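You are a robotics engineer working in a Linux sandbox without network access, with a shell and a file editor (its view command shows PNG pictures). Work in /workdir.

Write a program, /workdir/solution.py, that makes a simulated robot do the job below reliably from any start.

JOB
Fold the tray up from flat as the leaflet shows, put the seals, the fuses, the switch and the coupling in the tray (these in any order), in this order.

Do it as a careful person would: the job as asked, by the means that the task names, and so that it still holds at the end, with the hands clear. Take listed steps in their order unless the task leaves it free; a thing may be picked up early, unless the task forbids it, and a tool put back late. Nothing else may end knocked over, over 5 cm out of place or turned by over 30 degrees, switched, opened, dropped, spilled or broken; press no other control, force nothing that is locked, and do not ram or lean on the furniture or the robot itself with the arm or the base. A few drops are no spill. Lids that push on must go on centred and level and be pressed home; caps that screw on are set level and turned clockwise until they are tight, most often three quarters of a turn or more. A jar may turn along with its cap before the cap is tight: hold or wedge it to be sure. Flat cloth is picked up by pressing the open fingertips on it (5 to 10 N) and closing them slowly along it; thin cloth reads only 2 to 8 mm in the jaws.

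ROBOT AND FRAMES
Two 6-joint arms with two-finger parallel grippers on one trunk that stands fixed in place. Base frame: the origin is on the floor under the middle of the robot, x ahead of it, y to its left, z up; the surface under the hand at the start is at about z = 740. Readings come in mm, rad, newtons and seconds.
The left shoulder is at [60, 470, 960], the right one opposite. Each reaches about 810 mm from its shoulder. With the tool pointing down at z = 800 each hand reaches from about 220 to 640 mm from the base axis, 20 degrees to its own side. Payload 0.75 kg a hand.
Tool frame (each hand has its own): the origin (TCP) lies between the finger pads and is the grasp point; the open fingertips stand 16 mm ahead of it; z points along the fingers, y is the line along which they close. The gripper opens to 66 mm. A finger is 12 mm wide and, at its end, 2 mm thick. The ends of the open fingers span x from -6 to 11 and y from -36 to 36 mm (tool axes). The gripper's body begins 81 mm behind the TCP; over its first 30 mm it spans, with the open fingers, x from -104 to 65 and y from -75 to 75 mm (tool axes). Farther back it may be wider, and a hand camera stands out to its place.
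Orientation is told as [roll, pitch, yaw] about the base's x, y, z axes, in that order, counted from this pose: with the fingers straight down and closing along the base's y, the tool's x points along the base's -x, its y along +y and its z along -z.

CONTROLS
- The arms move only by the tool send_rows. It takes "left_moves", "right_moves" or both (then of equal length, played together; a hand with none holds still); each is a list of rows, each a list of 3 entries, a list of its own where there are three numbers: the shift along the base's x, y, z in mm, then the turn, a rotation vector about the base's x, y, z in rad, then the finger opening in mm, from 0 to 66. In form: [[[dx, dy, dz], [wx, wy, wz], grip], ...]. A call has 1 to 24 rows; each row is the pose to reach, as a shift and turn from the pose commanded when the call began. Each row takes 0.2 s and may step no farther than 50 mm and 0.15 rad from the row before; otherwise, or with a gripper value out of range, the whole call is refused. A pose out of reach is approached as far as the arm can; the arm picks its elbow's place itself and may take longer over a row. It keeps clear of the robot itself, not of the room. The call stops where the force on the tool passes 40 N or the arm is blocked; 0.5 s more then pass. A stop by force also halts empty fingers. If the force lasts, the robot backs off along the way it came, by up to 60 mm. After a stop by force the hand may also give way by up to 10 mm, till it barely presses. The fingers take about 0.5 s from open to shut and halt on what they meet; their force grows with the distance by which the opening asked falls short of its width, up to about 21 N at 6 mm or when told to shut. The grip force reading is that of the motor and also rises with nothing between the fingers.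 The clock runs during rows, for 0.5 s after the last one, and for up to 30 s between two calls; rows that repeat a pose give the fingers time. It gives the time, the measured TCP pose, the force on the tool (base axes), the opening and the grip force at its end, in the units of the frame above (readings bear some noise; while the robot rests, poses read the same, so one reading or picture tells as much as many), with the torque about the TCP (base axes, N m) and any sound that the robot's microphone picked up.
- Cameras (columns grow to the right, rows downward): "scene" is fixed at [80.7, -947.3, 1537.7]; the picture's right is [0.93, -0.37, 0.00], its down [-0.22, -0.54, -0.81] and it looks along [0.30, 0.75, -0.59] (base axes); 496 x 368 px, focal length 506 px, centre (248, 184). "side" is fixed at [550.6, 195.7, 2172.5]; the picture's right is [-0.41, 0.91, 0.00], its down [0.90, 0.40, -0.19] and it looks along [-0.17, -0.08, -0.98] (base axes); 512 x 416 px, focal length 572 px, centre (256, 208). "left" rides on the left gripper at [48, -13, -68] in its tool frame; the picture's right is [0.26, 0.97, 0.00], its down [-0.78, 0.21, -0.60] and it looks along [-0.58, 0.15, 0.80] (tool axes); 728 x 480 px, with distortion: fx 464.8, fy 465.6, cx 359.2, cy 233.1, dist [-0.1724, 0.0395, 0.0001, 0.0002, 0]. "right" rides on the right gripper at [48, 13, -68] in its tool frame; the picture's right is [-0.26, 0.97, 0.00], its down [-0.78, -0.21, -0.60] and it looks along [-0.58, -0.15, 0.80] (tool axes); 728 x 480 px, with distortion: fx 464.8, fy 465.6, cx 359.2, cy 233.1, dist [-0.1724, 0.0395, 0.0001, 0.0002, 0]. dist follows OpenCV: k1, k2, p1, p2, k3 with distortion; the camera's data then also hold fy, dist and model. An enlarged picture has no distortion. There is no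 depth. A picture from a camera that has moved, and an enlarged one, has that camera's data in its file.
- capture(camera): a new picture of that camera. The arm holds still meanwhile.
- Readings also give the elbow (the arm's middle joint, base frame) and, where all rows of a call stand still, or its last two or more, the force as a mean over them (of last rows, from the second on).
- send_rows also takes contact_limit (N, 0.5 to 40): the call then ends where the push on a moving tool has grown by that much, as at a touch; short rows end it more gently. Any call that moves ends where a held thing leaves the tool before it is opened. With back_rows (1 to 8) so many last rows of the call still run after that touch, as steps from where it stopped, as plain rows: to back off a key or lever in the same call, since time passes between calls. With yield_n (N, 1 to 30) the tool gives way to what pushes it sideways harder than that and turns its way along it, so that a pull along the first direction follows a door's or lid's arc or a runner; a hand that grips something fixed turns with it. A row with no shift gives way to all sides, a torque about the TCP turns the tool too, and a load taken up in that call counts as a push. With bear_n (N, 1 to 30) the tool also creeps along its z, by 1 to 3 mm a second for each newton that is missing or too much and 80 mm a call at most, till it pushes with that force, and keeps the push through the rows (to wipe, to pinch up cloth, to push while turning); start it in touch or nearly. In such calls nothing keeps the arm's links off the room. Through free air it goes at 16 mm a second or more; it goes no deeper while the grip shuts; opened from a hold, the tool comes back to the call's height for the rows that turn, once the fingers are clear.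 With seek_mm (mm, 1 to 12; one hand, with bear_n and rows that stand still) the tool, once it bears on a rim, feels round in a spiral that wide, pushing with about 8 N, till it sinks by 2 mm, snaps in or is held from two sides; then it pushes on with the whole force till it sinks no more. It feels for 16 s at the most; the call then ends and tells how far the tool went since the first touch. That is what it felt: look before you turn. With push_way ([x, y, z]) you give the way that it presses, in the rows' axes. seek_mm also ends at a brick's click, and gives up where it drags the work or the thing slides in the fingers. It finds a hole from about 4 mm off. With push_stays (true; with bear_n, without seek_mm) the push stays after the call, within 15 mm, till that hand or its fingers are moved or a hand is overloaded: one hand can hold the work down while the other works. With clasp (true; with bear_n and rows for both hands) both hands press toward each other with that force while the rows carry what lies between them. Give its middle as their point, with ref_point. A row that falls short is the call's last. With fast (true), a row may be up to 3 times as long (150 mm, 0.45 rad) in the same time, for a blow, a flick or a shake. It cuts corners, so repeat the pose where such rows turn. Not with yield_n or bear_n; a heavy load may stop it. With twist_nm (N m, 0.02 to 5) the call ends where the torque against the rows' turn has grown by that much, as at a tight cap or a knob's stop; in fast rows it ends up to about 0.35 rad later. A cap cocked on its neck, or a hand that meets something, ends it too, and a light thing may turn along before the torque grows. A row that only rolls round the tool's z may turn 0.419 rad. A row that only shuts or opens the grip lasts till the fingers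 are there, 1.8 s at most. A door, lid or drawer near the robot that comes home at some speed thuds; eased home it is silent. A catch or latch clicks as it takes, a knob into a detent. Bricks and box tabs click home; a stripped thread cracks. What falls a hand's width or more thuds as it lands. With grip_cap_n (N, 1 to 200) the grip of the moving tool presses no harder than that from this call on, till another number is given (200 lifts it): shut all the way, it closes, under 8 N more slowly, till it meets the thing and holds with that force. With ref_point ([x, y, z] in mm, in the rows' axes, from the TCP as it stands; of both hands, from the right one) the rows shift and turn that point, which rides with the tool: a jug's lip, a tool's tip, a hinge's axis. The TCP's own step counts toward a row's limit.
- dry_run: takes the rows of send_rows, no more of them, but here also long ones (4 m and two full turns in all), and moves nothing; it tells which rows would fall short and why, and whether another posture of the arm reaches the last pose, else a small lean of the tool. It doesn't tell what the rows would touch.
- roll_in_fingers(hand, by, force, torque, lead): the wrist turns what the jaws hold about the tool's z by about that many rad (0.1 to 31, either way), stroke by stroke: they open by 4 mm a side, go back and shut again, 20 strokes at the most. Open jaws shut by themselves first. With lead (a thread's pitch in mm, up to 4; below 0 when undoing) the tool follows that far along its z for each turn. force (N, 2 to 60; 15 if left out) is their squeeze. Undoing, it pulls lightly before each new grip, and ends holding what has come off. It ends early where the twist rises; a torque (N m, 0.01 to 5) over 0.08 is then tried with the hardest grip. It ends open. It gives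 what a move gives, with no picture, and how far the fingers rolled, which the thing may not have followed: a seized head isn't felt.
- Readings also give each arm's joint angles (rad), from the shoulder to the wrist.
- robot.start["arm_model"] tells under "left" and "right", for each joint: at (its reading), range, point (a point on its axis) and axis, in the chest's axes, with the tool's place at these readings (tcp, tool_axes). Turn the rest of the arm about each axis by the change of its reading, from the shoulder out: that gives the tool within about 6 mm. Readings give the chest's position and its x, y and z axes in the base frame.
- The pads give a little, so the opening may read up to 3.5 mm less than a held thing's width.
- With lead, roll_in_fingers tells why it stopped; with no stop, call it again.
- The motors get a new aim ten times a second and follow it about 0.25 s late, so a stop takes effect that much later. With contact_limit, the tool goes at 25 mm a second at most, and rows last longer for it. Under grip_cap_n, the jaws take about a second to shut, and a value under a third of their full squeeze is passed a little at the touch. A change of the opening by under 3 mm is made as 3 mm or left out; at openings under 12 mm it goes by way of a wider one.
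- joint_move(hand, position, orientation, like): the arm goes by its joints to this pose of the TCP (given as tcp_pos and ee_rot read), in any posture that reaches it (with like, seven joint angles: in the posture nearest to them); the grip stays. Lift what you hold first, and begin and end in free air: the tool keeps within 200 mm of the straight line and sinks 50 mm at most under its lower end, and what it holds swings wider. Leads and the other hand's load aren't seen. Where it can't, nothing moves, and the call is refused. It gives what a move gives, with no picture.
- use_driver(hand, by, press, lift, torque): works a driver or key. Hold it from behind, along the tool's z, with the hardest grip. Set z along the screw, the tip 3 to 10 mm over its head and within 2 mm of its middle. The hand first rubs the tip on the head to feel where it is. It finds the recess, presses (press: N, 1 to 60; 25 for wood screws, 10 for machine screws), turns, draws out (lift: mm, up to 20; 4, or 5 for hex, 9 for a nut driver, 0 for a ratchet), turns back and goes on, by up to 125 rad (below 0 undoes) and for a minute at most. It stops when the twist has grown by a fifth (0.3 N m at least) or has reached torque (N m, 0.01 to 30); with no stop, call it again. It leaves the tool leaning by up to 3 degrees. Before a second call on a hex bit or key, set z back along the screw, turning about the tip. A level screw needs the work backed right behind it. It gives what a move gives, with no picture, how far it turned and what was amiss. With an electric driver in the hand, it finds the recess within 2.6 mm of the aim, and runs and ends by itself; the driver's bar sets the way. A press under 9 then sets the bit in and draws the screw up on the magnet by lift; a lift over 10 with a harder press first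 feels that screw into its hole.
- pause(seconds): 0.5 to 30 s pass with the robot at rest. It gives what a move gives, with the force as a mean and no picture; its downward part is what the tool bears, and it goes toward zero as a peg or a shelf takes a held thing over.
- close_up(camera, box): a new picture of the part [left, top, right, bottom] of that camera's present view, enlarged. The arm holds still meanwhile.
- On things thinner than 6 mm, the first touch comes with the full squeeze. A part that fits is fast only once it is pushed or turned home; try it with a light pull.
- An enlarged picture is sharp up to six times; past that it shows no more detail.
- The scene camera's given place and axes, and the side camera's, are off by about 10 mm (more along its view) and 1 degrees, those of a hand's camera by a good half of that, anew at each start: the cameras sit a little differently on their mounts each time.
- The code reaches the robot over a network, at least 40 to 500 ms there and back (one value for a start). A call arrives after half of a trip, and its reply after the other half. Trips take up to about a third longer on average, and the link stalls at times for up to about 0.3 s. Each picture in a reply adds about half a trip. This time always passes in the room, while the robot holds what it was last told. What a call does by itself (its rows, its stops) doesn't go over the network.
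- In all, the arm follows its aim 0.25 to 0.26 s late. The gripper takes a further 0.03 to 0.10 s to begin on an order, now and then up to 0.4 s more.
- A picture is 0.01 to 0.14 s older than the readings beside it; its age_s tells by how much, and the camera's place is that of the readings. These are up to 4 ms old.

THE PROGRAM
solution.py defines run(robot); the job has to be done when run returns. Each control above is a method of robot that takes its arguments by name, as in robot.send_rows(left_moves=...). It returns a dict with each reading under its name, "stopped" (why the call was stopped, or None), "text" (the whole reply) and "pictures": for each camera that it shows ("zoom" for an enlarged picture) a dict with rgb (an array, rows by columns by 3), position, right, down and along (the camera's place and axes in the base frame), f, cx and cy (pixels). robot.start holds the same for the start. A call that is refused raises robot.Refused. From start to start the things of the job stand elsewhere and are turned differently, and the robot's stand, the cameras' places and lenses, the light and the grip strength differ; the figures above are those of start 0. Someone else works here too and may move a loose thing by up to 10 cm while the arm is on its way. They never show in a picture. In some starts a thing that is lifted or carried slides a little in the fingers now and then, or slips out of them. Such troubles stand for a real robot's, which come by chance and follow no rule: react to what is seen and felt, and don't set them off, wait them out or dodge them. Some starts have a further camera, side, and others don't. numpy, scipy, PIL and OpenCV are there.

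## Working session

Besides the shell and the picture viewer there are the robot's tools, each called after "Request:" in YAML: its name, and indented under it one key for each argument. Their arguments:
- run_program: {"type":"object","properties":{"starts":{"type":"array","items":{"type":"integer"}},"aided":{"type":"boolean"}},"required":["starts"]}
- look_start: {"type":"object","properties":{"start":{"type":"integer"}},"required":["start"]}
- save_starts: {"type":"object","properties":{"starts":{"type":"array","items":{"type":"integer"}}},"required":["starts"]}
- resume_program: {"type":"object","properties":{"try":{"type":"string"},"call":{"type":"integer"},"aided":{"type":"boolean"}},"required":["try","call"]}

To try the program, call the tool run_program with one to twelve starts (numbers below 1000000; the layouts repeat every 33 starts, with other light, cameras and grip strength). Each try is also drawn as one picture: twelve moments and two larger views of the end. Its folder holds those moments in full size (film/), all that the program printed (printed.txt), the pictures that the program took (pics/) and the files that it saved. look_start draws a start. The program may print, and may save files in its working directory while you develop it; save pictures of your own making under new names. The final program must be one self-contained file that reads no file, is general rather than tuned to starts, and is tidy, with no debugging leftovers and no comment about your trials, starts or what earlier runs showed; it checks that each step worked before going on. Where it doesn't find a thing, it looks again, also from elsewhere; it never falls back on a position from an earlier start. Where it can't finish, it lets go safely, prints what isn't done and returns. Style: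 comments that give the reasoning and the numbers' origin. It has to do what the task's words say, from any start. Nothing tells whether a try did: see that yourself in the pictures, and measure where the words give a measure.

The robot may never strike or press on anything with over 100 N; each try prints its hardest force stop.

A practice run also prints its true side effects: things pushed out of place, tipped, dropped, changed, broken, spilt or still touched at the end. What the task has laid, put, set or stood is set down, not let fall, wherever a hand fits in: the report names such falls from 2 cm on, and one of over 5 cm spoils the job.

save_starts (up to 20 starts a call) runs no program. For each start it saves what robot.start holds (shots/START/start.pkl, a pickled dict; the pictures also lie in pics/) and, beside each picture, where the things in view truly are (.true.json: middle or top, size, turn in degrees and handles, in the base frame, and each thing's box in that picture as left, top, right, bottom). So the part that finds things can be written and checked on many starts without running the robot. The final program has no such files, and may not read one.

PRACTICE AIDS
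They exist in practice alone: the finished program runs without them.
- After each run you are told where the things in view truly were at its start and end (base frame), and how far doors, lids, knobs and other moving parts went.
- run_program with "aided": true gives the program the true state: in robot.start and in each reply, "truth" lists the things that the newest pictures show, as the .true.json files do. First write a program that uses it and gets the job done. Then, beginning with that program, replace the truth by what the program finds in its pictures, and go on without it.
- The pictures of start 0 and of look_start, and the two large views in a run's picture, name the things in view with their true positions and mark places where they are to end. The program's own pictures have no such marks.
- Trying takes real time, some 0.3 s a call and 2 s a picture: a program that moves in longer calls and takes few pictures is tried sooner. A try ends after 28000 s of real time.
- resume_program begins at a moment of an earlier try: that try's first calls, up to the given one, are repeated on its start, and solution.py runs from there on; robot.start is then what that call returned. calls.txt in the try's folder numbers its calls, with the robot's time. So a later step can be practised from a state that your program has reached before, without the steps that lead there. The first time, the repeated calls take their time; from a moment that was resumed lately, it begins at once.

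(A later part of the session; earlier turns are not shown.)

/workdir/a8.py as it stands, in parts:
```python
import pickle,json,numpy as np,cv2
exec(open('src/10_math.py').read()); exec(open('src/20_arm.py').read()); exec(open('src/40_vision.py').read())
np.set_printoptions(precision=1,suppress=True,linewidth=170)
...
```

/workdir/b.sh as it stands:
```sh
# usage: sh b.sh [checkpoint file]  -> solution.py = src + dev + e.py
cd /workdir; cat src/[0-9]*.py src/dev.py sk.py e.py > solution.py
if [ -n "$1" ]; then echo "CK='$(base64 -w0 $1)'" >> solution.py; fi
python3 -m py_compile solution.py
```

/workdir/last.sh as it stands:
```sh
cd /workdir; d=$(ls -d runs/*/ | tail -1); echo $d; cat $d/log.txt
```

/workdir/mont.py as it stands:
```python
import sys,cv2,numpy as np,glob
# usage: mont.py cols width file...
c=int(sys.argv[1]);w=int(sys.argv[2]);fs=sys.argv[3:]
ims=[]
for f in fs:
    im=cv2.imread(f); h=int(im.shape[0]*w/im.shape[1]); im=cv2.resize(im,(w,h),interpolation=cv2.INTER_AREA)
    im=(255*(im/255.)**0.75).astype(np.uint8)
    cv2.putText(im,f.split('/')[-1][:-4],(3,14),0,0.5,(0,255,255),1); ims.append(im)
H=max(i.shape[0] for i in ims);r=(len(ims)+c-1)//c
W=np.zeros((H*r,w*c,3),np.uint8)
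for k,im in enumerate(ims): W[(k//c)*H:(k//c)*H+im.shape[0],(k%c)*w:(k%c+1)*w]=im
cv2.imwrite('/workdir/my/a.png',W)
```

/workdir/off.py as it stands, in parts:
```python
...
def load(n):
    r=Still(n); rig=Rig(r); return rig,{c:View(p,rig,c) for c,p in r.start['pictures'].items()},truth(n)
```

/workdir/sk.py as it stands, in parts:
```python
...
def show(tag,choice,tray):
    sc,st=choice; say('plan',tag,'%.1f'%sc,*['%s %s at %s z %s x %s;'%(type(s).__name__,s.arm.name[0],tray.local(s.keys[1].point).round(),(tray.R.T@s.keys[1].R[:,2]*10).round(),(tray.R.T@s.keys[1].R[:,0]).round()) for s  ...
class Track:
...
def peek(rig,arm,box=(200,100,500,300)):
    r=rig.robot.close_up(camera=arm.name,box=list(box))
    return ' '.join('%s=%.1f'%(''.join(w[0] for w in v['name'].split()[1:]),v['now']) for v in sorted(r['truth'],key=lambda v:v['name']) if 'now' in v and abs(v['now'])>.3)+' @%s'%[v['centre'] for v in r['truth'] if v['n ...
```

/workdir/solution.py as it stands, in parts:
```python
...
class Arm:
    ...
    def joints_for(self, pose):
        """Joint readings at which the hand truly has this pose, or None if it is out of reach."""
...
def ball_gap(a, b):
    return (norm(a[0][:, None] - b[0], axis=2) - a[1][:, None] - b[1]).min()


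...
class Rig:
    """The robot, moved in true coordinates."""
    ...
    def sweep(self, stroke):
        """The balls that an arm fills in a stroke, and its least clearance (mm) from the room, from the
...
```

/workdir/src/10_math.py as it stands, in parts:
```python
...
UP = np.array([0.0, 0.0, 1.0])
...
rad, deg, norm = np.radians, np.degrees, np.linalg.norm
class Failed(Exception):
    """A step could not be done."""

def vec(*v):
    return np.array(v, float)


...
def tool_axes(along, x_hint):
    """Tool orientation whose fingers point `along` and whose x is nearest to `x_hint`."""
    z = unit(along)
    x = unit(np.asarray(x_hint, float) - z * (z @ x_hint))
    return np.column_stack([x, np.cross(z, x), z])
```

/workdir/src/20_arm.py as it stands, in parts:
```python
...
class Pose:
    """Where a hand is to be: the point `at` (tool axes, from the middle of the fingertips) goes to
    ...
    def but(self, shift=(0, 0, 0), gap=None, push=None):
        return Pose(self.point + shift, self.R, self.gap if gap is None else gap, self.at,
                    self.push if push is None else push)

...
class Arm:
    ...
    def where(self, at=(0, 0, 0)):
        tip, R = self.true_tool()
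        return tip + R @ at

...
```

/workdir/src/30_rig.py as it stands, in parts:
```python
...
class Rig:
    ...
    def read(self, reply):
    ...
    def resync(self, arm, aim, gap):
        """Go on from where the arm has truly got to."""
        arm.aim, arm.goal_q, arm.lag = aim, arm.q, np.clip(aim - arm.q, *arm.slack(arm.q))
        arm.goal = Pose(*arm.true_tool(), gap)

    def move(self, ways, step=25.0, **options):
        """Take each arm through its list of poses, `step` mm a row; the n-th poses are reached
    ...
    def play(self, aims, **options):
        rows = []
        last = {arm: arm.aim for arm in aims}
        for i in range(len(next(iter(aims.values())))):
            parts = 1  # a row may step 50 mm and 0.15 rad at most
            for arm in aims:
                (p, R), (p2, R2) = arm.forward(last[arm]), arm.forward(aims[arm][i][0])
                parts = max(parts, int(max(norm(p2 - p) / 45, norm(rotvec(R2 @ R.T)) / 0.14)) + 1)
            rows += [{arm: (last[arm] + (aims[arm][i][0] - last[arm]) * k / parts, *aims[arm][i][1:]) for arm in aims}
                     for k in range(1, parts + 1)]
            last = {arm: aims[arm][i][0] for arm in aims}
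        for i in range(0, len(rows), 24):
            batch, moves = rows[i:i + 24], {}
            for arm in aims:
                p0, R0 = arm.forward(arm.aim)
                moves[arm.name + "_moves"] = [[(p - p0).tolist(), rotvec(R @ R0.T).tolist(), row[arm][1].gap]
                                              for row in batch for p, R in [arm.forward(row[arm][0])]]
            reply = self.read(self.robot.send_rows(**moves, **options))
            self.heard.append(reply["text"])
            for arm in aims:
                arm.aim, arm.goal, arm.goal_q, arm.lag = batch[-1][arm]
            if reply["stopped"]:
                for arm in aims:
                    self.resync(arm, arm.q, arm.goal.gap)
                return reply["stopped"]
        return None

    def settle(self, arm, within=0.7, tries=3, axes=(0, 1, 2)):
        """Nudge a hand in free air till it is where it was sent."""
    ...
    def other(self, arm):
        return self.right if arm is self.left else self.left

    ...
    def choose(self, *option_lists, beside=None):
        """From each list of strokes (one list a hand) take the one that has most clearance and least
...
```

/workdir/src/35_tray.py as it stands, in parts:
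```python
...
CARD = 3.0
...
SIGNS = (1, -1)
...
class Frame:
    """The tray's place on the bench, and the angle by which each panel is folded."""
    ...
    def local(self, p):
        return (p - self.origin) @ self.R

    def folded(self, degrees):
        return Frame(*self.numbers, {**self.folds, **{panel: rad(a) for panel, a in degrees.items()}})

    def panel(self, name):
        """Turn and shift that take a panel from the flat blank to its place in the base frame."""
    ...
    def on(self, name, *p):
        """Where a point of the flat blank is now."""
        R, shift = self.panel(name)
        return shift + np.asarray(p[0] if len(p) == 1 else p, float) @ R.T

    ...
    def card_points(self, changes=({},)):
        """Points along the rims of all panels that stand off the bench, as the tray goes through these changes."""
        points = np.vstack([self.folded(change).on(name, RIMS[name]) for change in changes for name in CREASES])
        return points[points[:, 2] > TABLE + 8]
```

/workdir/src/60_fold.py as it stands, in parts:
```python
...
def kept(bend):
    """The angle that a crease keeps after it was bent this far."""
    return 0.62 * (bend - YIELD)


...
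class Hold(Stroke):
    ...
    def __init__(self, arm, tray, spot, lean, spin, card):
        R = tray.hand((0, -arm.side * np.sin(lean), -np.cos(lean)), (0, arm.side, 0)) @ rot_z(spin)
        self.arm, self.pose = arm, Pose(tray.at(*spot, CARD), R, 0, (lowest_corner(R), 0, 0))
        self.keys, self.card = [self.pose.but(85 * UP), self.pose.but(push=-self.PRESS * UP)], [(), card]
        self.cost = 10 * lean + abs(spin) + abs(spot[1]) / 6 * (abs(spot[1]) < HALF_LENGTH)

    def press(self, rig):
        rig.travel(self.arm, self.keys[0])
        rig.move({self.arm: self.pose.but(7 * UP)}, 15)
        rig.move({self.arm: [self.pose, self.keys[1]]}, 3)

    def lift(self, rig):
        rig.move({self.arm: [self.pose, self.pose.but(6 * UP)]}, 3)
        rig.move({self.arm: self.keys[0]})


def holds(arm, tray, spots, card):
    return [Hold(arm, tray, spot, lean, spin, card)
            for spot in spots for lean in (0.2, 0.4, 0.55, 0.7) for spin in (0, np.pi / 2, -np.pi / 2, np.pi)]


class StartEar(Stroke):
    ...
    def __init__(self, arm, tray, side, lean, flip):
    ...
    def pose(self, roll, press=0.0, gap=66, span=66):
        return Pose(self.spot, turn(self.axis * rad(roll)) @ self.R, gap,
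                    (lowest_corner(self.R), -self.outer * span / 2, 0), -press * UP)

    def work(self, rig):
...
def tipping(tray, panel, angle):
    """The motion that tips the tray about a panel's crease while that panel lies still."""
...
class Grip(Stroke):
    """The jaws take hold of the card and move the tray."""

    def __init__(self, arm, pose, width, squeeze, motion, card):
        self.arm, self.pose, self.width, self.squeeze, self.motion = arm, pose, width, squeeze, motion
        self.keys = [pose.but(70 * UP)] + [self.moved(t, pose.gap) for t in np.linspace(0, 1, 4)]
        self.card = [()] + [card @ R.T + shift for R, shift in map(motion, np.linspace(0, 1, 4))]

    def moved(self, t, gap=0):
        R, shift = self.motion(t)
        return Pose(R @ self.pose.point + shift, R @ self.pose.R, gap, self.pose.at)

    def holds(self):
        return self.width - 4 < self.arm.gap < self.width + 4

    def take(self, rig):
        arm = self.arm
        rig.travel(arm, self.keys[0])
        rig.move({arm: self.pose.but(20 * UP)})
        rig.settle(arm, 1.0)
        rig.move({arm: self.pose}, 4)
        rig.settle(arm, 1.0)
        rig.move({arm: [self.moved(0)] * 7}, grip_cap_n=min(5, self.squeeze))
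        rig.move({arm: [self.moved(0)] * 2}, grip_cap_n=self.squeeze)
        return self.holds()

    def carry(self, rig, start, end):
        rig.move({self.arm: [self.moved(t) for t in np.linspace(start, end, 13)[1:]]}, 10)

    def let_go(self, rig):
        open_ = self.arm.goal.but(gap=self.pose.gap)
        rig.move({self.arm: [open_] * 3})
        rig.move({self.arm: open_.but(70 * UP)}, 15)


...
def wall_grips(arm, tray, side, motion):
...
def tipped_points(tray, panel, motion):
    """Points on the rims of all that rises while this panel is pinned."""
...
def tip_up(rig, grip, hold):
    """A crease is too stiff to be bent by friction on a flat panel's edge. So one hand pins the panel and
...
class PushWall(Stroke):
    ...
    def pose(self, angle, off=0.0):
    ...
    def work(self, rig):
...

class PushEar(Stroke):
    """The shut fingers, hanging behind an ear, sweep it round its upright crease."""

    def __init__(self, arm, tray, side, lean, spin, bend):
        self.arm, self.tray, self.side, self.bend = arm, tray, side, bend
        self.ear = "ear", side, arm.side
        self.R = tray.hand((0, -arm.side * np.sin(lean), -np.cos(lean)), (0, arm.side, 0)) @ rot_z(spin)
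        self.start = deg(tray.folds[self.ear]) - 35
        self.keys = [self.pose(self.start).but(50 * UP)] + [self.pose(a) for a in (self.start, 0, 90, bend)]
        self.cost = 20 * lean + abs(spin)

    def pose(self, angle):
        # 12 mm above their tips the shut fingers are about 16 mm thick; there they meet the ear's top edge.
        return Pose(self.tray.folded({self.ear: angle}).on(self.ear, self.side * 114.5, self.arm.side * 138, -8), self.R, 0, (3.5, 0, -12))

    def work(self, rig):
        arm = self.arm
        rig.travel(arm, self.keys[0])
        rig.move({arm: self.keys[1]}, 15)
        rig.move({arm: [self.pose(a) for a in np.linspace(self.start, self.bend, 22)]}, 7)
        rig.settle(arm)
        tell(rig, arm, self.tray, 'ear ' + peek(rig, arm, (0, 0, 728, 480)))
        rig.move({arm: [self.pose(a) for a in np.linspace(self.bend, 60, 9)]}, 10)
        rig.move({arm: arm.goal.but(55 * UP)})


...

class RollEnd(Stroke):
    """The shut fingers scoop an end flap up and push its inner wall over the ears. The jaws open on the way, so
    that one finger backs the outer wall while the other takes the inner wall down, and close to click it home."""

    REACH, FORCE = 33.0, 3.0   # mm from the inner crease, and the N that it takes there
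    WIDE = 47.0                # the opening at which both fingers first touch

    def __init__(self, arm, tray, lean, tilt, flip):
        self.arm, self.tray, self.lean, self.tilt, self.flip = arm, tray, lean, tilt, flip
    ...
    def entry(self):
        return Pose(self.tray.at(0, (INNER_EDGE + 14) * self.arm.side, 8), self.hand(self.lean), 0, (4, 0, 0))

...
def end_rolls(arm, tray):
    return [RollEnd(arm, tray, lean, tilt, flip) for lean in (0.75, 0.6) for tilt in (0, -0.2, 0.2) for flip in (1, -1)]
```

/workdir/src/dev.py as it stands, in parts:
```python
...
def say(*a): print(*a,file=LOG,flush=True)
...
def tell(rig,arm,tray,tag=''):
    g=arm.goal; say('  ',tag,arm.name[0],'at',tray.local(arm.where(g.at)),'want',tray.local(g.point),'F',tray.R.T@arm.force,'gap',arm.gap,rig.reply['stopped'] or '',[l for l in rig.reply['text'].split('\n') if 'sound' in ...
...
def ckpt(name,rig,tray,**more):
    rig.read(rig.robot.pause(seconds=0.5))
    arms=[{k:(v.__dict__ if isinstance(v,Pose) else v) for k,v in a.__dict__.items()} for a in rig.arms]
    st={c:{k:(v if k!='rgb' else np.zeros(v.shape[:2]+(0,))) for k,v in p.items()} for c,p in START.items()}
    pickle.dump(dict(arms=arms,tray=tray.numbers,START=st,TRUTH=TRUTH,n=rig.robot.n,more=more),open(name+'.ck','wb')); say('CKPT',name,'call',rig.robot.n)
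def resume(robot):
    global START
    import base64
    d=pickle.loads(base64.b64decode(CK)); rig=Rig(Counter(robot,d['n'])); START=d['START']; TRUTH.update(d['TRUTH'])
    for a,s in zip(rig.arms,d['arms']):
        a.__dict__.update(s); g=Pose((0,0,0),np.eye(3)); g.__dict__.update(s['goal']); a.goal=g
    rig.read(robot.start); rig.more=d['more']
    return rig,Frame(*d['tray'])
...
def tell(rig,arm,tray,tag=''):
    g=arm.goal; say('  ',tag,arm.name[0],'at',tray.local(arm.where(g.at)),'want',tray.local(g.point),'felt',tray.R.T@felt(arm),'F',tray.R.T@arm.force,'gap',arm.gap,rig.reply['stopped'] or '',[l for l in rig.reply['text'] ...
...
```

```bash
cd /workdir; sed -n 150,163p runs/040_start1/calls.txt; ls runs/040_start1/pics | head -8; ls runs/040_start1/film; python3 mont.py 2 760 $(ls runs/040_start1/pics/*zoom*.png | sed -n '1,4p')
```

```text
150 295.0 s close_up
151 300.9 s send_rows
152 303.6 s send_rows
153 305.5 s send_rows
154 307.2 s send_rows
155 311.2 s send_rows
156 312.7 s send_rows
157 317.9 s send_rows
158 319.0 s send_rows
159 319.3 s close_up
160 322.6 s send_rows
161 323.9 s send_rows
162 329.4 s send_rows
163 334.2 s send_rows
185_zoom.json
185_zoom.png
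195_zoom.json
195_zoom.png
206_zoom.json
206_zoom.png
217_zoom.json
217_zoom.png
00_39s.png
01_58s.png
02_84s.png
03_102s.png
04_138s.png
05_170s.png
06_219s.png
07_262s.png
08_329s.png
09_388s.png
10_489s.png
11_545s.png
```

View /workdir/my/a.png

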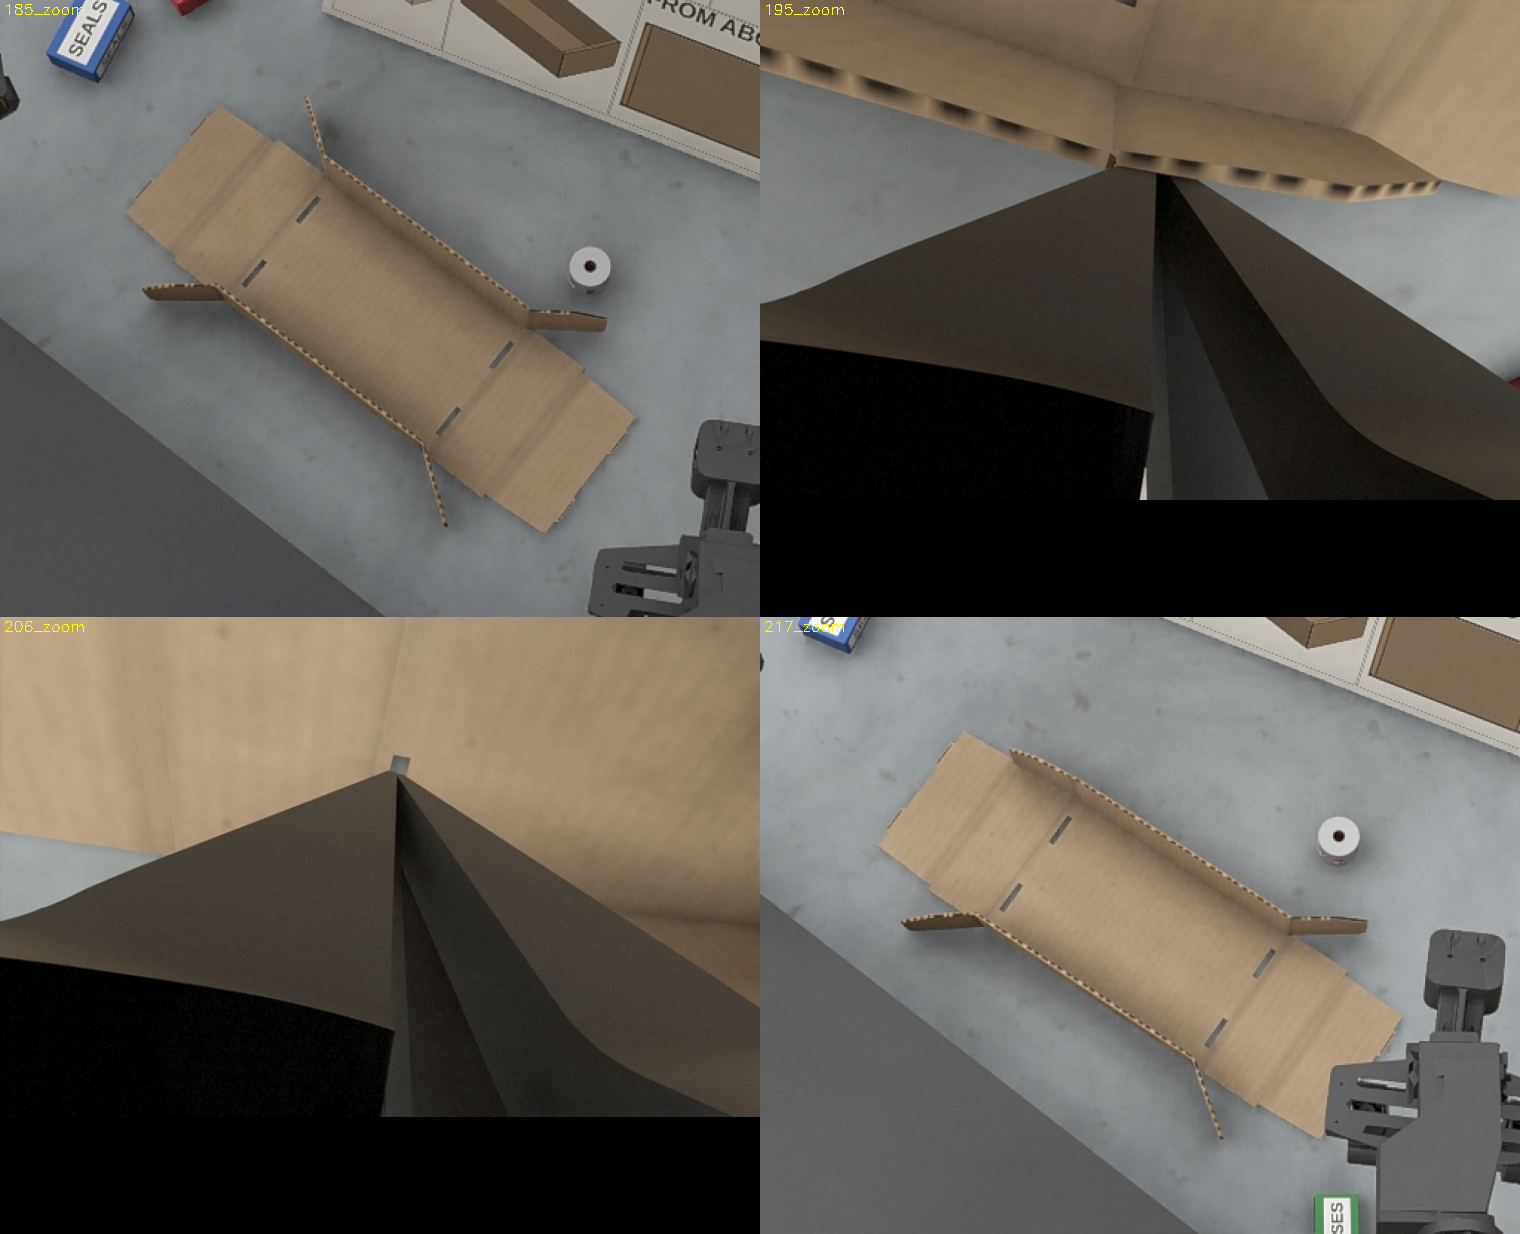

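```bash
cd /workdir
python3 - <<'E'
s=open('src/60_fold.py').read()
a=s.index('class PushEar(Stroke)'); b=s.index('class RollEnd(Stroke)')
s=s[:a]+'''def ear_turns(arm, tray, side, bend):
    """Pushed from behind, an ear tilts its wall inward and digs into the end wall; so the jaws take it by its
    faces and turn with it. They hold it 48 mm out, where the inner finger still fits beside the wall at the end."""
    ear = "ear", side, arm.side
    R0, shift0 = tray.panel(ear)
    start = deg(tray.folds[ear])

    def motion(t):
        R, shift = tray.folded({ear: start + t * (bend - start)}).panel(ear)
        return R @ R0.T, shift - R @ R0.T @ shift0 + min(1.5, 6 * t) * UP
    grips = [Grip(arm, Pose(tray.on(ear, side * 98, arm.side * 153, CARD / 2), tool_axes(-side * R0[:, 0], flip * R0[:, 1]), 34, (4, 0, 0)),
                  2, 8, motion, np.zeros((0, 3))) for flip in (1, -1)]
    for grip in grips:
        grip.rest = (kept(bend) - start) / (bend - start)
    return grips


def turn_ear(rig, grip, hold):
    if grip.take(rig):
        hold.press(rig)
        grip.carry(rig, 0, 0.5)
        tell(rig, grip.arm, rig.tray, 'half ' + peek(rig, grip.arm, (0, 0, 728, 480)))
        grip.carry(rig, 0.5, 1)
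        tell(rig, grip.arm, rig.tray, 'ear ' + peek(rig, grip.arm, (0, 0, 728, 480)))
        grip.carry(rig, 1, grip.rest)
        hold.lift(rig)
    grip.let_go(rig)


'''+s[b:]
open('src/60_fold.py','w').write(s)
s=open('src/30_rig.py').read()
s=s.replace('''                    self.resync(arm, arm.q, arm.goal.gap)
                return reply["stopped"]
        return None''','''                    self.resync(arm, arm.q, arm.goal.gap)
                raise Failed(reply["stopped"])''')
open('src/30_rig.py','w').write(s)
E
cat > e.py <<'E'
def run(robot):
    try: go(robot)
    except Failed as e: say('FAILED',e)
def go(robot):
    rig,tray=resume(robot); L,R=rig.arms; now=Track(rig,tray); now.off=rig.more['off']; M='MOCK' in globals()
    F={('wall',1):89,('wall',-1):87}; F.update({('ear',s,e):-36 for s in SIGNS for e in SIGNS}); t0=tray
    def get(tag): t=now(tag); rig.tray=Frame(*(t0 if M else t).numbers).folded(F); return rig.tray
    tray=get('start')
    for a in rig.arms:
        b=rig.other(a)
        for side in SIGNS:
            w,h=show('ear',rig.choose(ear_turns(a,tray,side,153),holds(b,tray,[(0,y*b.side) for y in(10,40,70)],tray.card_points())),tray)
            turn_ear(rig,w,h); F['ear',side,a.side]=86; tray=get('ears')
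    ckpt('ears',rig,tray,off=now.off)
    m=tipping(tray,('outer',1),38)
    g,h=show('tip',max((rig.choose(wall_grips(R,tray,s,m),holds(L,tray,[(x,135) for x in(0,)],tipped_points(tray,('outer',1),m))) for s in SIGNS),key=lambda c:c[0]),tray); tip_up(rig,g,h); F['outer',1]=14; tray=get('tipped')
    ckpt('tipped',rig,tray,off=now.off)
    w,h=show('roll',rig.choose(end_rolls(L,tray),holds(R,tray,[(0,-y) for y in(10,40,60)],tray.card_points())),tray)
    h.press(rig); w.work(rig); h.lift(rig); tray=get('rolled')
    ckpt('end1',rig,tray,off=now.off)
E
sh b.sh runs/039_start1/walls.ck && python3 mock.py 1 && cat /tmp/mk/log.txt | grep -E 'plan|FAIL|CKPT' | cut -c1-200
```

```text
Traceback (most recent call last):
  File "/workdir/mock.py", line 40, in <module>
    m=M(); G['run'](m); print('mock ok: calls',m.n,'t %.0f'%m.t)
           ~~~~~~~~^^^
  File "/workdir/solution.py", line 1068, in run
    try: go(robot)
         ~~^^^^^^^
  File "/workdir/solution.py", line 1078, in go
    w,h=show('ear',rig.choose(ear_turns(a,tray,side,153),holds(b,tray,[(0,y*b.side) for y in(10,40,70)],tray.card_points())),tray)
    ^^^
TypeError: cannot unpack non-iterable NoneType object
```

```bash
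cd /workdir; cat > t.py <<'E'
import runpy,os,numpy as np,pickle
os.chdir('/tmp/mk'); G=runpy.run_path('/workdir/solution.py'); globals().update(G['run'].__globals__)
class Rb: start=pickle.load(open('/workdir/shots/1/start.pkl','rb'))
rig=Rig(Rb)
F={('wall',1):89,('wall',-1):87}; F.update({('ear',s,e):-36 for s in SIGNS for e in SIGNS}); tray=Frame(384,22,0).folded(F)
for a in rig.arms:
  for side in SIGNS:
    for g in ear_turns(a,tray,side,153):
        q=[a.joints_for(p) for p in g.keys]; s=rig.sweep(g); print(a.name,side,[None if x is None else round(x[5],2) for x in q],s and s[1])
        if s:
            hs=[rig.sweep(h) for h in holds(rig.other(a),tray,[(0,-y*a.side) for y in(10,40,70)],tray.card_points())]
            print('   ',max(min(h[1],ball_gap(h[0],s[0])) for h in hs if h))
E
python3 t.py
```

```text
left 1 [np.float64(-1.57), np.float64(-1.57), np.float64(-0.43), np.float64(0.77), np.float64(1.89)] 36.12406202663385
    38.71693792681662
left 1 [np.float64(1.55), np.float64(1.55), np.float64(2.71), np.float64(-2.36), np.float64(-1.24)] None
left -1 [np.float64(0.04), np.float64(0.06), np.float64(-1.15), np.float64(-2.24), None] None
left -1 [None, None, np.float64(1.98), np.float64(0.89), np.float64(-0.1)] None
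right 1 [np.float64(1.62), np.float64(1.62), np.float64(2.78), np.float64(-2.3), np.float64(-1.18)] None
right 1 [np.float64(-1.51), np.float64(-1.51), np.float64(-0.36), np.float64(0.83), np.float64(1.94)] 22.8735535417079
    38.71693792681674
right -1 [None, None, np.float64(2.04), np.float64(0.95), np.float64(-0.06)] None
right -1 [np.float64(0.1), np.float64(0.12), np.float64(-1.08), np.float64(-2.18), None] None
```

```bash
cd /workdir; python3 - <<'E'
s=open('src/60_fold.py').read()
s=s.replace('''    def __init__(self, arm, pose, width, squeeze, motion, card):
        self.arm, self.pose, self.width, self.squeeze, self.motion = arm, pose, width, squeeze, motion
        self.keys = [pose.but(70 * UP)]''','''    def __init__(self, arm, pose, width, squeeze, motion, card, entry=None):
        self.arm, self.pose, self.width, self.squeeze, self.motion = arm, pose, width, squeeze, motion
        self.entry = entry or pose
        self.keys = [self.entry.but(70 * UP)]''')
s=s.replace('''        rig.move({arm: self.pose.but(20 * UP)})
        rig.settle(arm, 1.0)
        rig.move({arm: self.pose}, 4)
        rig.settle(arm, 1.0)
        rig.move({arm: [self.moved(0)] * 7}, grip_cap_n=min(5, self.squeeze))''','''        rig.move({arm: self.entry.but(20 * UP)})
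        rig.settle(arm, 1.0)
        rig.move({arm: self.entry}, 4)
        rig.settle(arm, 1.0)
        rig.move({arm: [self.pose] + [self.moved(0)] * 4}, 6, grip_cap_n=5)''')
a=s.index('def ear_turns'); b=s.index('def turn_ear')
s=s[:a]+'''def ear_turns(arm, tray, side, bend):
    """Pushed from behind, an ear tilts its wall inward and digs into the end wall; so the jaws take it by its
    faces and turn with it. They hold it 48 mm out, where the inner finger still fits beside the wall at the end.
    Where the wrist can't roll that far, the open jaws come down already turned by `lead` degrees."""
    ear, spot = ("ear", side, arm.side), (side * 98, arm.side * 153, CARD / 2)
    grips = []
    for lead, flip in itertools.product((0, 20, 35), (1, -1)):
        start = deg(tray.folds[ear]) + lead
        R0, shift0 = tray.folded({ear: start}).panel(ear)

        def motion(t, start=start, R0=R0, shift0=shift0):
            R, shift = tray.folded({ear: start + t * (bend - start)}).panel(ear)
            return R @ R0.T, shift - R @ R0.T @ shift0 + min(1.5, 6 * t) * UP
        R = tool_axes(-side * R0[:, 0], flip * R0[:, 1])
        grips.append(Grip(arm, Pose(R0 @ spot + shift0, R, 36, (4, 0, 0)), 2, 8, motion, np.zeros((0, 3)),
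                          Pose(tray.on(ear, spot), R, 36, (4, 0, 0))))
        grips[-1].cost, grips[-1].rest = lead / 5, (kept(bend) - start) / (bend - start)
    return grips


'''+s[b:]
s=s.replace('''    if grip.take(rig):
        hold.press(rig)
        grip.carry(rig, 0, 0.5)''','''    hold.press(rig)
    if grip.take(rig):
        grip.carry(rig, 0, 0.5)''').replace('''        grip.carry(rig, 1, grip.rest)
        hold.lift(rig)
    grip.let_go(rig)''','''        grip.carry(rig, 1, grip.rest)
    grip.let_go(rig)
    hold.lift(rig)''')
open('src/60_fold.py','w').write(s)
E
sh b.sh runs/039_start1/walls.ck && python3 mock.py 1 && cat /tmp/mk/log.txt | grep -E 'plan|FAIL|CKPT' | cut -c1-200
```

```text
mock ok: calls 114 t 215
plan ear 6.8 Grip l at [ 95. 144.  33.] z [ -0.   0. -10.] x [ 1.  1. -0.]; Hold r at [ -0. -40.   3.] z [-0.  4. -9.] x [ 1. -0. -0.];
plan ear -2.7 Grip l at [-81. 151.  32.] z [  1.   0. -10.] x [ 0. -1.  0.]; Hold r at [  0. -70.   3.] z [-0.  5. -9.] x [-1. -0. -0.];
plan ear 6.8 Grip r at [  95. -144.   33.] z [ -0.  -0. -10.] x [ 1. -1. -0.]; Hold l at [ 0. 40.  3.] z [ 0. -4. -9.] x [ 1.  0. -0.];
plan ear -9.8 Grip r at [ -81. -151.   32.] z [  1.   0. -10.] x [0. 1. 0.]; Hold l at [ 0. 40.  3.] z [-0. -6. -8.] x [ 0. -1.  1.];
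CKPT ears call 223
plan tip -6.7 Grip r at [-69. -80.  45.] z [ 0.  5. -9.] x [-0.  1.  0.]; Hold l at [ -0. 135.   3.] z [-0. -6. -8.] x [-1.  0. -0.];
CKPT tipped call 233
plan roll 8.5 RollEnd l at [ -0. 233.   8.] z [-0. -7. -7.] x [-1.  0.  0.]; Hold r at [ -0. -10.   3.] z [-0.  5. -9.] x [-0.  1.  1.];
CKPT end1 call 262
```

Request:
resume_program:
  try: "039_start1"
  call: 149
  aided: true

```text
start 1: the program ran to its end; ended at 662 s after 158 calls; force stops 0; side effects: spares is still touched; spares left side is still touched; spares left inner is still touched; picture: runs/041_start1/film.png
truly, at the start (base frame, mm): tray middle [364.0, 57.0, 741.0], turned -104.0 degrees; seals middle [418.0, 363.0, 751.0], turned 13.0 degrees; tray inside top [368.0, 56.0, 743.0], turned -104.0 degrees; fuses middle [250.0, -288.0, 750.0], turned 38.0 degrees; switch middle [518.0, 319.0, 752.0], turned -18.0 degrees; coupling middle [505.0, -98.0, 755.0], turned 72.0 degrees; tray right outer wall middle [330.0, -74.0, 741.0], turned to 0.0 degrees (shut 90.0, open 0.0); tray right wall top middle [323.0, -103.0, 741.0], turned to 0.0 degrees (shut 90.0, open 0.0); tray right inner wall middle [316.0, -132.0, 741.0], turned to 0.0 degrees (shut 90.0, open 0.0); tray right back ear middle [420.0, -96.0, 741.0], turned to 0.0 degrees (shut 90.0, open 0.0); tray right front ear middle [242.0, -51.0, 741.0], turned to 0.0 degrees (shut 90.0, open 0.0); tray back wall middle [454.0, 34.0, 741.0], turned to 0.0 degrees (shut 90.0, open 0.0); tray left front ear middle [308.0, 210.0, 741.0], turned to 0.0 degrees (shut 90.0, open 0.0); tray front wall middle [273.0, 80.0, 741.0], turned to 0.0 degrees (shut 90.0, open 0.0); tray left wall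 top middle [404.0, 216.0, 741.0], turned to 0.0 degrees (shut 90.0, open 0.0); tray left outer wall middle [397.0, 187.0, 741.0], turned to 0.0 degrees (shut 90.0, open 0.0)
truly, at the end (base frame, mm): tray middle [371.0, 19.0, 741.0], turned -91.0 degrees; seals middle [418.0, 363.0, 751.0], turned 14.0 degrees; tray inside top [375.0, 19.0, 743.0], turned -91.0 degrees; fuses middle [250.0, -288.0, 750.0], turned 38.0 degrees; switch middle [518.0, 319.0, 752.0], turned -18.0 degrees; coupling middle [505.0, -98.0, 755.0], turned 72.0 degrees; tray left wall top middle [373.0, 123.0, 794.0], turned to 99.3 degrees (shut 90.0, open 0.0); tray left inner wall middle [372.0, 106.0, 771.0], turned to 48.3 degrees (shut 90.0, open 0.0); tray left outer wall middle [373.0, 127.0, 768.0], turned to 90.5 degrees (shut 90.0, open 0.0); tray left back ear middle [412.0, 123.0, 769.0], turned to 90.0 degrees (shut 90.0, open 0.0); tray left front ear middle [334.0, 125.0, 769.0], turned to 90.0 degrees (shut 90.0, open 0.0); tray back wall middle [439.0, 18.0, 768.0], turned to 86.2 degrees (shut 90.0, open 0.0); tray front wall middle [302.0, 21.0, 768.0], turned to 86.2 degrees (shut 90.0, open 0.0); tray right back ear middle [407.0, -91.0, 769.0], turned to 81.5 degrees (shut 90.0, open 0.0); tray right front ear middle [329.0, -91.0, 769.0], turned to 77.8 degrees (shut 90.0, open 0.0); tray right outer wall middle [368.0, -116.0, 742.0], turned to 0.1 degrees (shut 90.0, open 0.0)
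truly, parts that move: tray right outer wall turns from 90 (shut) to 0 (open) degrees: 0 at the start, 0 to 0.2 on the way, 0.1 at the end; tray right wall top turns from 90 (shut) to 0 (open) degrees: 0 at the start, 0 to 0 on the way, 0 at the end; tray right inner wall turns from 90 (shut) to 0 (open) degrees: 0 at the start, 0 to 0 on the way, -0 at the end; tray right back ear turns from 90 (shut) to 0 (open) degrees: 0 at the start, -35.8 to 150.3 on the way, 81.5 at the end; tray right front ear turns from 90 (shut) to 0 (open) degrees: 0 at the start, -36.9 to 152.4 on the way, 77.8 at the end; tray back wall turns from 90 (shut) to 0 (open) degrees: 0 at the start, 0 to 89.9 on the way, 86.2 at the end; tray left front ear turns from 90 (shut) to 0 (open) degrees: 0 at the start, -36.9 to 152.6 on the way, 90 at the end; tray front wall turns from 90 (shut) to 0 (open) degrees: 0 at the start, 0 to 90 on the way, 86.2 at the end
```

```bash
cd /workdir; sh last.sh
```

```text
runs/041_start1/
   ## start t295 [373.0, 20.0, 741.0] -90.0 0 lbe=-35.7 lfe=-36.9 lwt=0.6 rbe=-35.8 rfe=-36.9
plan ear 6.8 Grip l at [ 95. 144.  33.] z [ -0.   0. -10.] x [ 1.  1. -0.]; Hold r at [ -0. -40.   3.] z [-0.  4. -9.] x [ 1. -0. -0.];
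   half bw=86.8 fw=86.6 lbe=58.9 lfe=-36.9 lwt=0.6 rfe=-36.9 @[[373.0, 20.0, 741.0]] l at [ 26.8 130.3  37.2] want [ 26.1 130.1  35.2] felt [-2.1  0.2  7.1] F [ 0.2  1.8 -4.4] gap 2.5  
   ear bw=88.6 fw=86.6 lbe=152.1 lwt=0.6 rbe=-35.7 rfe=-36.9 @[[373.0, 20.0, 741.0]] l at [44.5 61.  35.5] want [45.3 62.2 34.9] felt [ 0.9  1.2 -1.9] F [-12.5  10.1   2.3] gap 2.5  
   ## ears t367 [373.0, 20.0, 741.0] -90.0 0 lbe=82.1 lfe=-36.9 lwt=0.5 rbe=-35.7 rfe=-36.9
plan ear -2.7 Grip l at [-81. 151.  32.] z [  1.   0. -10.] x [ 0. -1.  0.]; Hold r at [  0. -70.   3.] z [-0.  5. -9.] x [-1. -0. -0.];
   half bw=88.1 lbe=82.1 lfe=68.3 lwt=0.5 rbe=-35.7 rfe=-36.9 @[[373.0, 20.0, 741.0]] l at [-24.6 122.7  36.6] want [-23.5 122.6  36.8] felt [ 0.4 -1.8 -4.2] F [-4.6  8.6  5.2] gap 2.4  
   ear bw=88.1 fw=87.7 lbe=82.1 lfe=152.6 rbe=-35.7 rfe=-36.9 @[[373.0, 20.0, 741.0]] l at [-45.2  63.1  34.6] want [-46.4  62.2  35.6] felt [-1.4  0.2 -4.3] F [ 7.2 -9.9  5.1] gap 2.4  
   ## ears t433 [373.0, 20.0, 741.0] -90.0 0 lbe=82.1 lfe=81.5 lwt=0.5 rbe=-35.7 rfe=-36.8
plan ear 6.8 Grip r at [  95. -144.   33.] z [ -0.  -0. -10.] x [ 1. -1. -0.]; Hold l at [ 0. 40.  3.] z [ 0. -4. -9.] x [ 1.  0. -0.];
   half bw=85.5 fw=85.6 lbe=82.0 lfe=81.5 lwt=0.5 rbe=58.1 @[[373.0, 20.0, 741.0]] r at [  27.1 -131.4   33.2] want [  26.1 -130.1   35.2] felt [-2.4 -0.5  0.8] F [-10.  -12.    1.2] gap 2.5  
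   ear bw=84.8 fw=85.6 lbe=82.0 lfe=81.5 lwt=0.5 rbe=150.3 @[[373.0, 20.0, 741.0]] r at [ 44.7 -63.2  32.2] want [ 45.3 -62.2  34.9] felt [ 1.   0.2 -0.7] F [-15.1 -14.7   1.7] gap 2.9  
   ## ears t507 [373.0, 20.0, 741.0] -91.0 0 lbe=82.0 lfe=81.5 lwt=0.5 rbe=81.6 rfe=-36.8
plan ear -9.8 Grip r at [ -81. -151.   32.] z [  1.   0. -10.] x [0. 1. 0.]; Hold l at [-0. 40.  3.] z [ 0. -6. -8.] x [ 0. -1.  1.];
   half bw=86.0 fw=86.0 lbe=82.0 lfe=81.5 rbe=81.6 rfe=68.7 @[[373.0, 20.0, 741.0]] r at [ -25.2 -123.1   35.3] want [ -23.5 -122.6   36.8] felt [-1.4 -0.8  2.8] F [ -9.  -11.8   1.9] gap 2.5  
   ear bw=86.0 fw=88.4 lbe=82.0 lfe=81.5 lwt=0.5 rbe=81.6 rfe=152.4 @[[373.0, 20.0, 741.0]] r at [-45.6 -66.2  33. ] want [-46.4 -62.2  35.6] felt [ 0.2  2.3 -0.6] F [2.4 1.2 4.4] gap 2.5  
   ## ears t578 [373.0, 20.0, 741.0] -91.0 0 lbe=82.0 lfe=81.5 lwt=0.5 rbe=81.6 rfe=82.3
CKPT ears call 267
plan tip -6.7 Grip r at [-69. -80.  45.] z [ 0.  5. -9.] x [-0.  1.  0.]; Hold l at [  0. 135.   3.] z [ 0. -6. -8.] x [-1.  0. -0.];
    took 2.2
    tipped 2.2 fw=89.1 lbe=81.3 lfe=85.1 low=38.7 lwt=0.5 rbe=81.5 rfe=77.9 @[[372.0, 43.0, 809.0]]
   ## tipped t629 [370.0, 20.0, 741.0] -91.0 0 lbe=81.3 lfe=81.2 low=15.7 lwt=0.5 rbe=81.5 rfe=77.8
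CKPT tipped call 293
plan roll 8.5 RollEnd l at [ -0. 233.   8.] z [ 0. -7. -7.] x [-1. -0. -0.]; Hold r at [  0. -10.   3.] z [-0.  5. -9.] x [-0.  1.  1.];
   100 bw=84.3 fw=83.7 lbe=89.3 lfe=89.3 liw=6.1 low=88.0 lwt=7.0 rbe=81.5 rfe=77.8 @[[371.0, 19.0, 741.0]] l at [ -0.7 105.5  94.9] want [ -0.  105.   94.2] felt [ 4.6 -8.6 -9.4] F [-7.9  7.3  4.5] gap 46.9  
   150 bw=84.3 fw=83.7 lbe=90.1 lfe=90.1 liw=12.8 low=90.5 lwt=43.9 rbe=81.5 rfe=77.8 @[[371.0, 19.0, 741.0]] l at [-0.3 75.3 78.9] want [-0.  75.8 77.6] felt [ 3.4 -7.2 -8.7] F [-7.9  6.6  6.7] gap 47.2  
   180 bw=84.3 fw=84.0 lbe=89.9 lfe=89.9 liw=12.1 low=90.4 lwt=75.4 rbe=81.5 rfe=77.8 @[[371.0, 19.0, 741.0]] l at [-0.7 69.7 59.6] want [-0.  69.1 59.3] felt [-1.5  0.5 -3.7] F [-9.6  6.3  5.1] gap 44.5  
   210 bw=86.0 fw=86.0 lbe=90.0 lfe=90.0 liw=14.5 low=90.5 lwt=99.0 rbe=81.5 rfe=77.8 @[[371.0, 19.0, 741.0]] l at [-0.5 71.1 42.3] want [-0.  72.1 40.2] felt [  1.8  -2.2 -16.1] F [-9.2  8.6  5.8] gap 38.5  
   !! STOP call 307 send_rows stopped in row 6 (left hand): the held thing left the tool; the commanded pose is now the measured one
FAILED stopped in row 6 (left hand): the held thing left the tool; the commanded pose is now the measured one
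```

```bash
cd /workdir
grep -n "class RollEnd" -A52 src/60_fold.py | tail -22; grep -n "raise Failed(reply" -B6 -A2 src/30_rig.py
```

```text
319-        gap = across / np.cos(lean) if curl > 60 else np.interp(slope, (55, 85), (0, self.WIDE))
320-        R = self.hand(lean)
321-        push = tray.panel(("inner", end))[0][:, 2] * np.interp(slope, (15, 40, 95, 115), (0, 1, 1, self.FORCE))
322-        push[:2] *= np.interp(curl, (60, 90), (1, 0))
323-        return Pose(point, R, gap, (4, -np.sign(R[:, 1] @ self.tray.way(0, end, 0)) * gap / 2, 0), push)
324-
325-    def work(self, rig):
326-        arm = self.arm
327-        rig.travel(arm, self.keys[0])
328-        rig.move({arm: [self.entry(), self.pose(5)]}, 12)
329-        for a, b in ((5, 100), (100, 150), (150, 180), (180, 210), (210, 240), (240, 260), (260, 270)):
330-            rig.move({arm: [self.pose(s) for s in np.arange(a + 5, b + 1, 5)]}, 9, grip_cap_n=200)
331-            tell(rig, arm, self.tray, f'{b} ' + peek(rig, arm, (0, 0, 728, 480)))
332-        home = Pose(self.pose(270).tip, self.hand(0))
333-        rig.move({arm: [home] * 4})
334-        tell(rig, arm, self.tray, 'shut ' + peek(rig, arm, (0, 0, 728, 480)))
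335-        rig.move({arm: [home.but(gap=30)] * 3})
336-        rig.move({arm: arm.goal.but(70 * UP)}, 15)
337-
338-
339-def end_rolls(arm, tray):
340-    return [RollEnd(arm, tray, lean, tilt, flip) for lean in (0.75, 0.6) for tilt in (0, -0.2, 0.2) for flip in (1, -1)]
90-            self.heard.append(reply["text"])
91-            for arm in aims:
92-                arm.aim, arm.goal, arm.goal_q, arm.lag = batch[-1][arm]
93-            if reply["stopped"]:
94-                for arm in aims:
95-                    self.resync(arm, arm.q, arm.goal.gap)
96:                raise Failed(reply["stopped"])
97-
98-    def settle(self, arm, within=0.7, tries=3, axes=(0, 1, 2)):
```

```bash
cd /workdir; python3 - <<'E'
s=open('src/10_math.py').read()
s=s.replace('''def vec(*v):''','''class Slipped(Failed):
    """The robot stopped because what the jaws held has left them."""


def vec(*v):''',1)
open('src/10_math.py','w').write(s)
s=open('src/30_rig.py').read()
s=s.replace('''                raise Failed(reply["stopped"])''','''                raise (Slipped if "left the tool" in reply["stopped"] else Failed)(reply["stopped"])''')
open('src/30_rig.py','w').write(s)
s=open('src/60_fold.py').read()
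s=s.replace('''        for a, b in ((5, 100), (100, 150), (150, 180), (180, 210), (210, 240), (240, 260), (260, 270)):
            rig.move({arm: [self.pose(s) for s in np.arange(a + 5, b + 1, 5)]}, 9, grip_cap_n=200)
''','''        for a, b in ((5, 210), (210, 220), (220, 230), (230, 240), (240, 250), (250, 260), (260, 270)):
            try:
                rig.move({arm: [self.pose(s) for s in np.arange(a + 5, b + 1, 5)]}, 9, grip_cap_n=200)
            except Slipped:
                pass
''')
s=s.replace("tell(rig, arm, self.tray, f'{b} '","say(self.tray.local(arm.where(self.pose(b).at)) - self.tray.local(self.pose(b).point), self.pose(b).gap, rig.reply[arm.name + '_finger_force']); tell(rig, arm, self.tray, f'{b} '")
s=s.replace("        rig.move({arm: arm.goal.but(70 * UP)}, 15)\n\n\ndef end_rolls","        tell(rig, arm, self.tray, 'open ' + peek(rig, arm, (0, 0, 728, 480)))\n        rig.move({arm: arm.goal.but(70 * UP)}, 15)\n\n\ndef end_rolls")
open('src/60_fold.py','w').write(s)
E
cat > e.py <<'E'
def run(robot):
    try: go(robot)
    except Failed as e: say('FAILED',e)
def go(robot):
    rig,tray=resume(robot); L,R=rig.arms; now=Track(rig,tray); now.off=rig.more['off']; M='MOCK' in globals()
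    F={('wall',1):87,('wall',-1):87,('outer',1):15}; F.update({('ear',s,e):82 for s in SIGNS for e in SIGNS}); t0=tray
    def get(tag): t=now(tag); rig.tray=Frame(*(t0 if M else t).numbers).folded(F); return rig.tray
    tray=get('start')
    w,h=show('roll',rig.choose(end_rolls(L,tray),holds(R,tray,[(0,-y) for y in(10,40,60)],tray.card_points())),tray)
    h.press(rig); w.work(rig); h.lift(rig); tray=get('rolled')
    ckpt('end1',rig,tray,off=now.off)
E
sh b.sh runs/041_start1/tipped.ck && python3 mock.py 1 && cat /tmp/mk/log.txt | grep -E 'plan|FAIL|CKPT' | cut -c1-200
```

```text
mock ok: calls 34 t 50
plan roll 8.2 RollEnd l at [ -0. 233.   8.] z [ 0. -7. -7.] x [-1. -0. -0.]; Hold r at [  0. -40.   3.] z [ -0.   2. -10.] x [-0.  1.  0.];
CKPT end1 call 326
```

Request:
resume_program:
  try: "041_start1"
  call: 293
  aided: true

```text
start 1: the program ran to its end; ended at 690 s after 33 calls; force stops 0; side effects: none; picture: runs/042_start1/film.png
truly, at the start (base frame, mm): tray middle [364.0, 57.0, 741.0], turned -104.0 degrees; seals middle [418.0, 363.0, 751.0], turned 13.0 degrees; tray inside top [368.0, 56.0, 743.0], turned -104.0 degrees; fuses middle [250.0, -288.0, 750.0], turned 38.0 degrees; switch middle [518.0, 319.0, 752.0], turned -18.0 degrees; coupling middle [505.0, -98.0, 755.0], turned 72.0 degrees; tray right outer wall middle [330.0, -74.0, 741.0], turned to 0.0 degrees (shut 90.0, open 0.0); tray right wall top middle [323.0, -103.0, 741.0], turned to 0.0 degrees (shut 90.0, open 0.0); tray right inner wall middle [316.0, -132.0, 741.0], turned to 0.0 degrees (shut 90.0, open 0.0); tray right back ear middle [420.0, -96.0, 741.0], turned to 0.0 degrees (shut 90.0, open 0.0); tray right front ear middle [242.0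, -51.0, 741.0], turned to 0.0 degrees (shut 90.0, open 0.0); tray back wall middle [454.0, 34.0, 741.0], turned to 0.0 degrees (shut 90.0, open 0.0); tray left front ear middle [308.0, 210.0, 741.0], turned to 0.0 degrees (shut 90.0, open 0.0); tray front wall middle [273.0, 80.0, 741.0], turned to 0.0 degrees (shut 90.0, open 0.0); tray left wall top middle [404.0, 216.0, 741.0], turned to 0.0 degrees (shut 90.0, open 0.0); tray left outer wall middle [397.0, 187.0, 741.0], turned to 0.0 degrees (shut 90.0, open 0.0)
truly, at the end (base frame, mm): tray middle [376.0, 21.0, 741.0], turned -91.0 degrees; seals middle [418.0, 363.0, 751.0], turned 14.0 degrees; tray inside top [380.0, 21.0, 743.0], turned -91.0 degrees; fuses middle [250.0, -288.0, 750.0], turned 38.0 degrees; switch middle [518.0, 319.0, 752.0], turned -18.0 degrees; coupling middle [505.0, -98.0, 755.0], turned 72.0 degrees; tray left wall top middle [379.0, 160.0, 787.0], turned to 58.6 degrees (shut 90.0, open 0.0); tray left inner wall middle [379.0, 138.0, 805.0], turned to 33.8 degrees (shut 90.0, open 0.0); tray left front ear middle [340.0, 129.0, 769.0], turned to 84.4 degrees (shut 90.0, open 0.0); tray left outer wall middle [379.0, 145.0, 763.0], turned to 52.0 degrees (shut 90.0, open 0.0); tray right inner wall middle [371.0, -174.0, 742.0], turned to -0.0 degrees (shut 90.0, open 0.0); tray left back ear middle [417.0, 128.0, 769.0], turned to 84.4 degrees (shut 90.0, open 0.0); tray right wall top middle [372.0, -144.0, 742.0], turned to 0.0 degrees (shut 90.0, open 0.0); tray right front ear middle [334.0, -90.0, 769.0], turned to 77.8 degrees (shut 90.0, open 0.0); tray right outer wall middle [373.0, -114.0, 742.0], turned to 0.2 degrees (shut 90.0, open 0.0); tray right back ear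 middle [412.0, -90.0, 769.0], turned to 81.2 degrees (shut 90.0, open 0.0)
truly, parts that move: tray right outer wall turns from 90 (shut) to 0 (open) degrees: 0 at the start, 0 to 0.2 on the way, 0.2 at the end; tray right wall top turns from 90 (shut) to 0 (open) degrees: 0 at the start, 0 to 0 on the way, 0 at the end; tray right inner wall turns from 90 (shut) to 0 (open) degrees: 0 at the start, 0 to 0 on the way, -0 at the end; tray right back ear turns from 90 (shut) to 0 (open) degrees: 0 at the start, -35.8 to 150.3 on the way, 81.2 at the end; tray right front ear turns from 90 (shut) to 0 (open) degrees: 0 at the start, -36.9 to 152.4 on the way, 77.8 at the end; tray back wall turns from 90 (shut) to 0 (open) degrees: 0 at the start, 0 to 89.9 on the way, 86.2 at the end; tray left front ear turns from 90 (shut) to 0 (open) degrees: 0 at the start, -36.9 to 152.6 on the way, 84.4 at the end; tray front wall turns from 90 (shut) to 0 (open) degrees: 0 at the start, 0 to 90 on the way, 86.2 at the end
```

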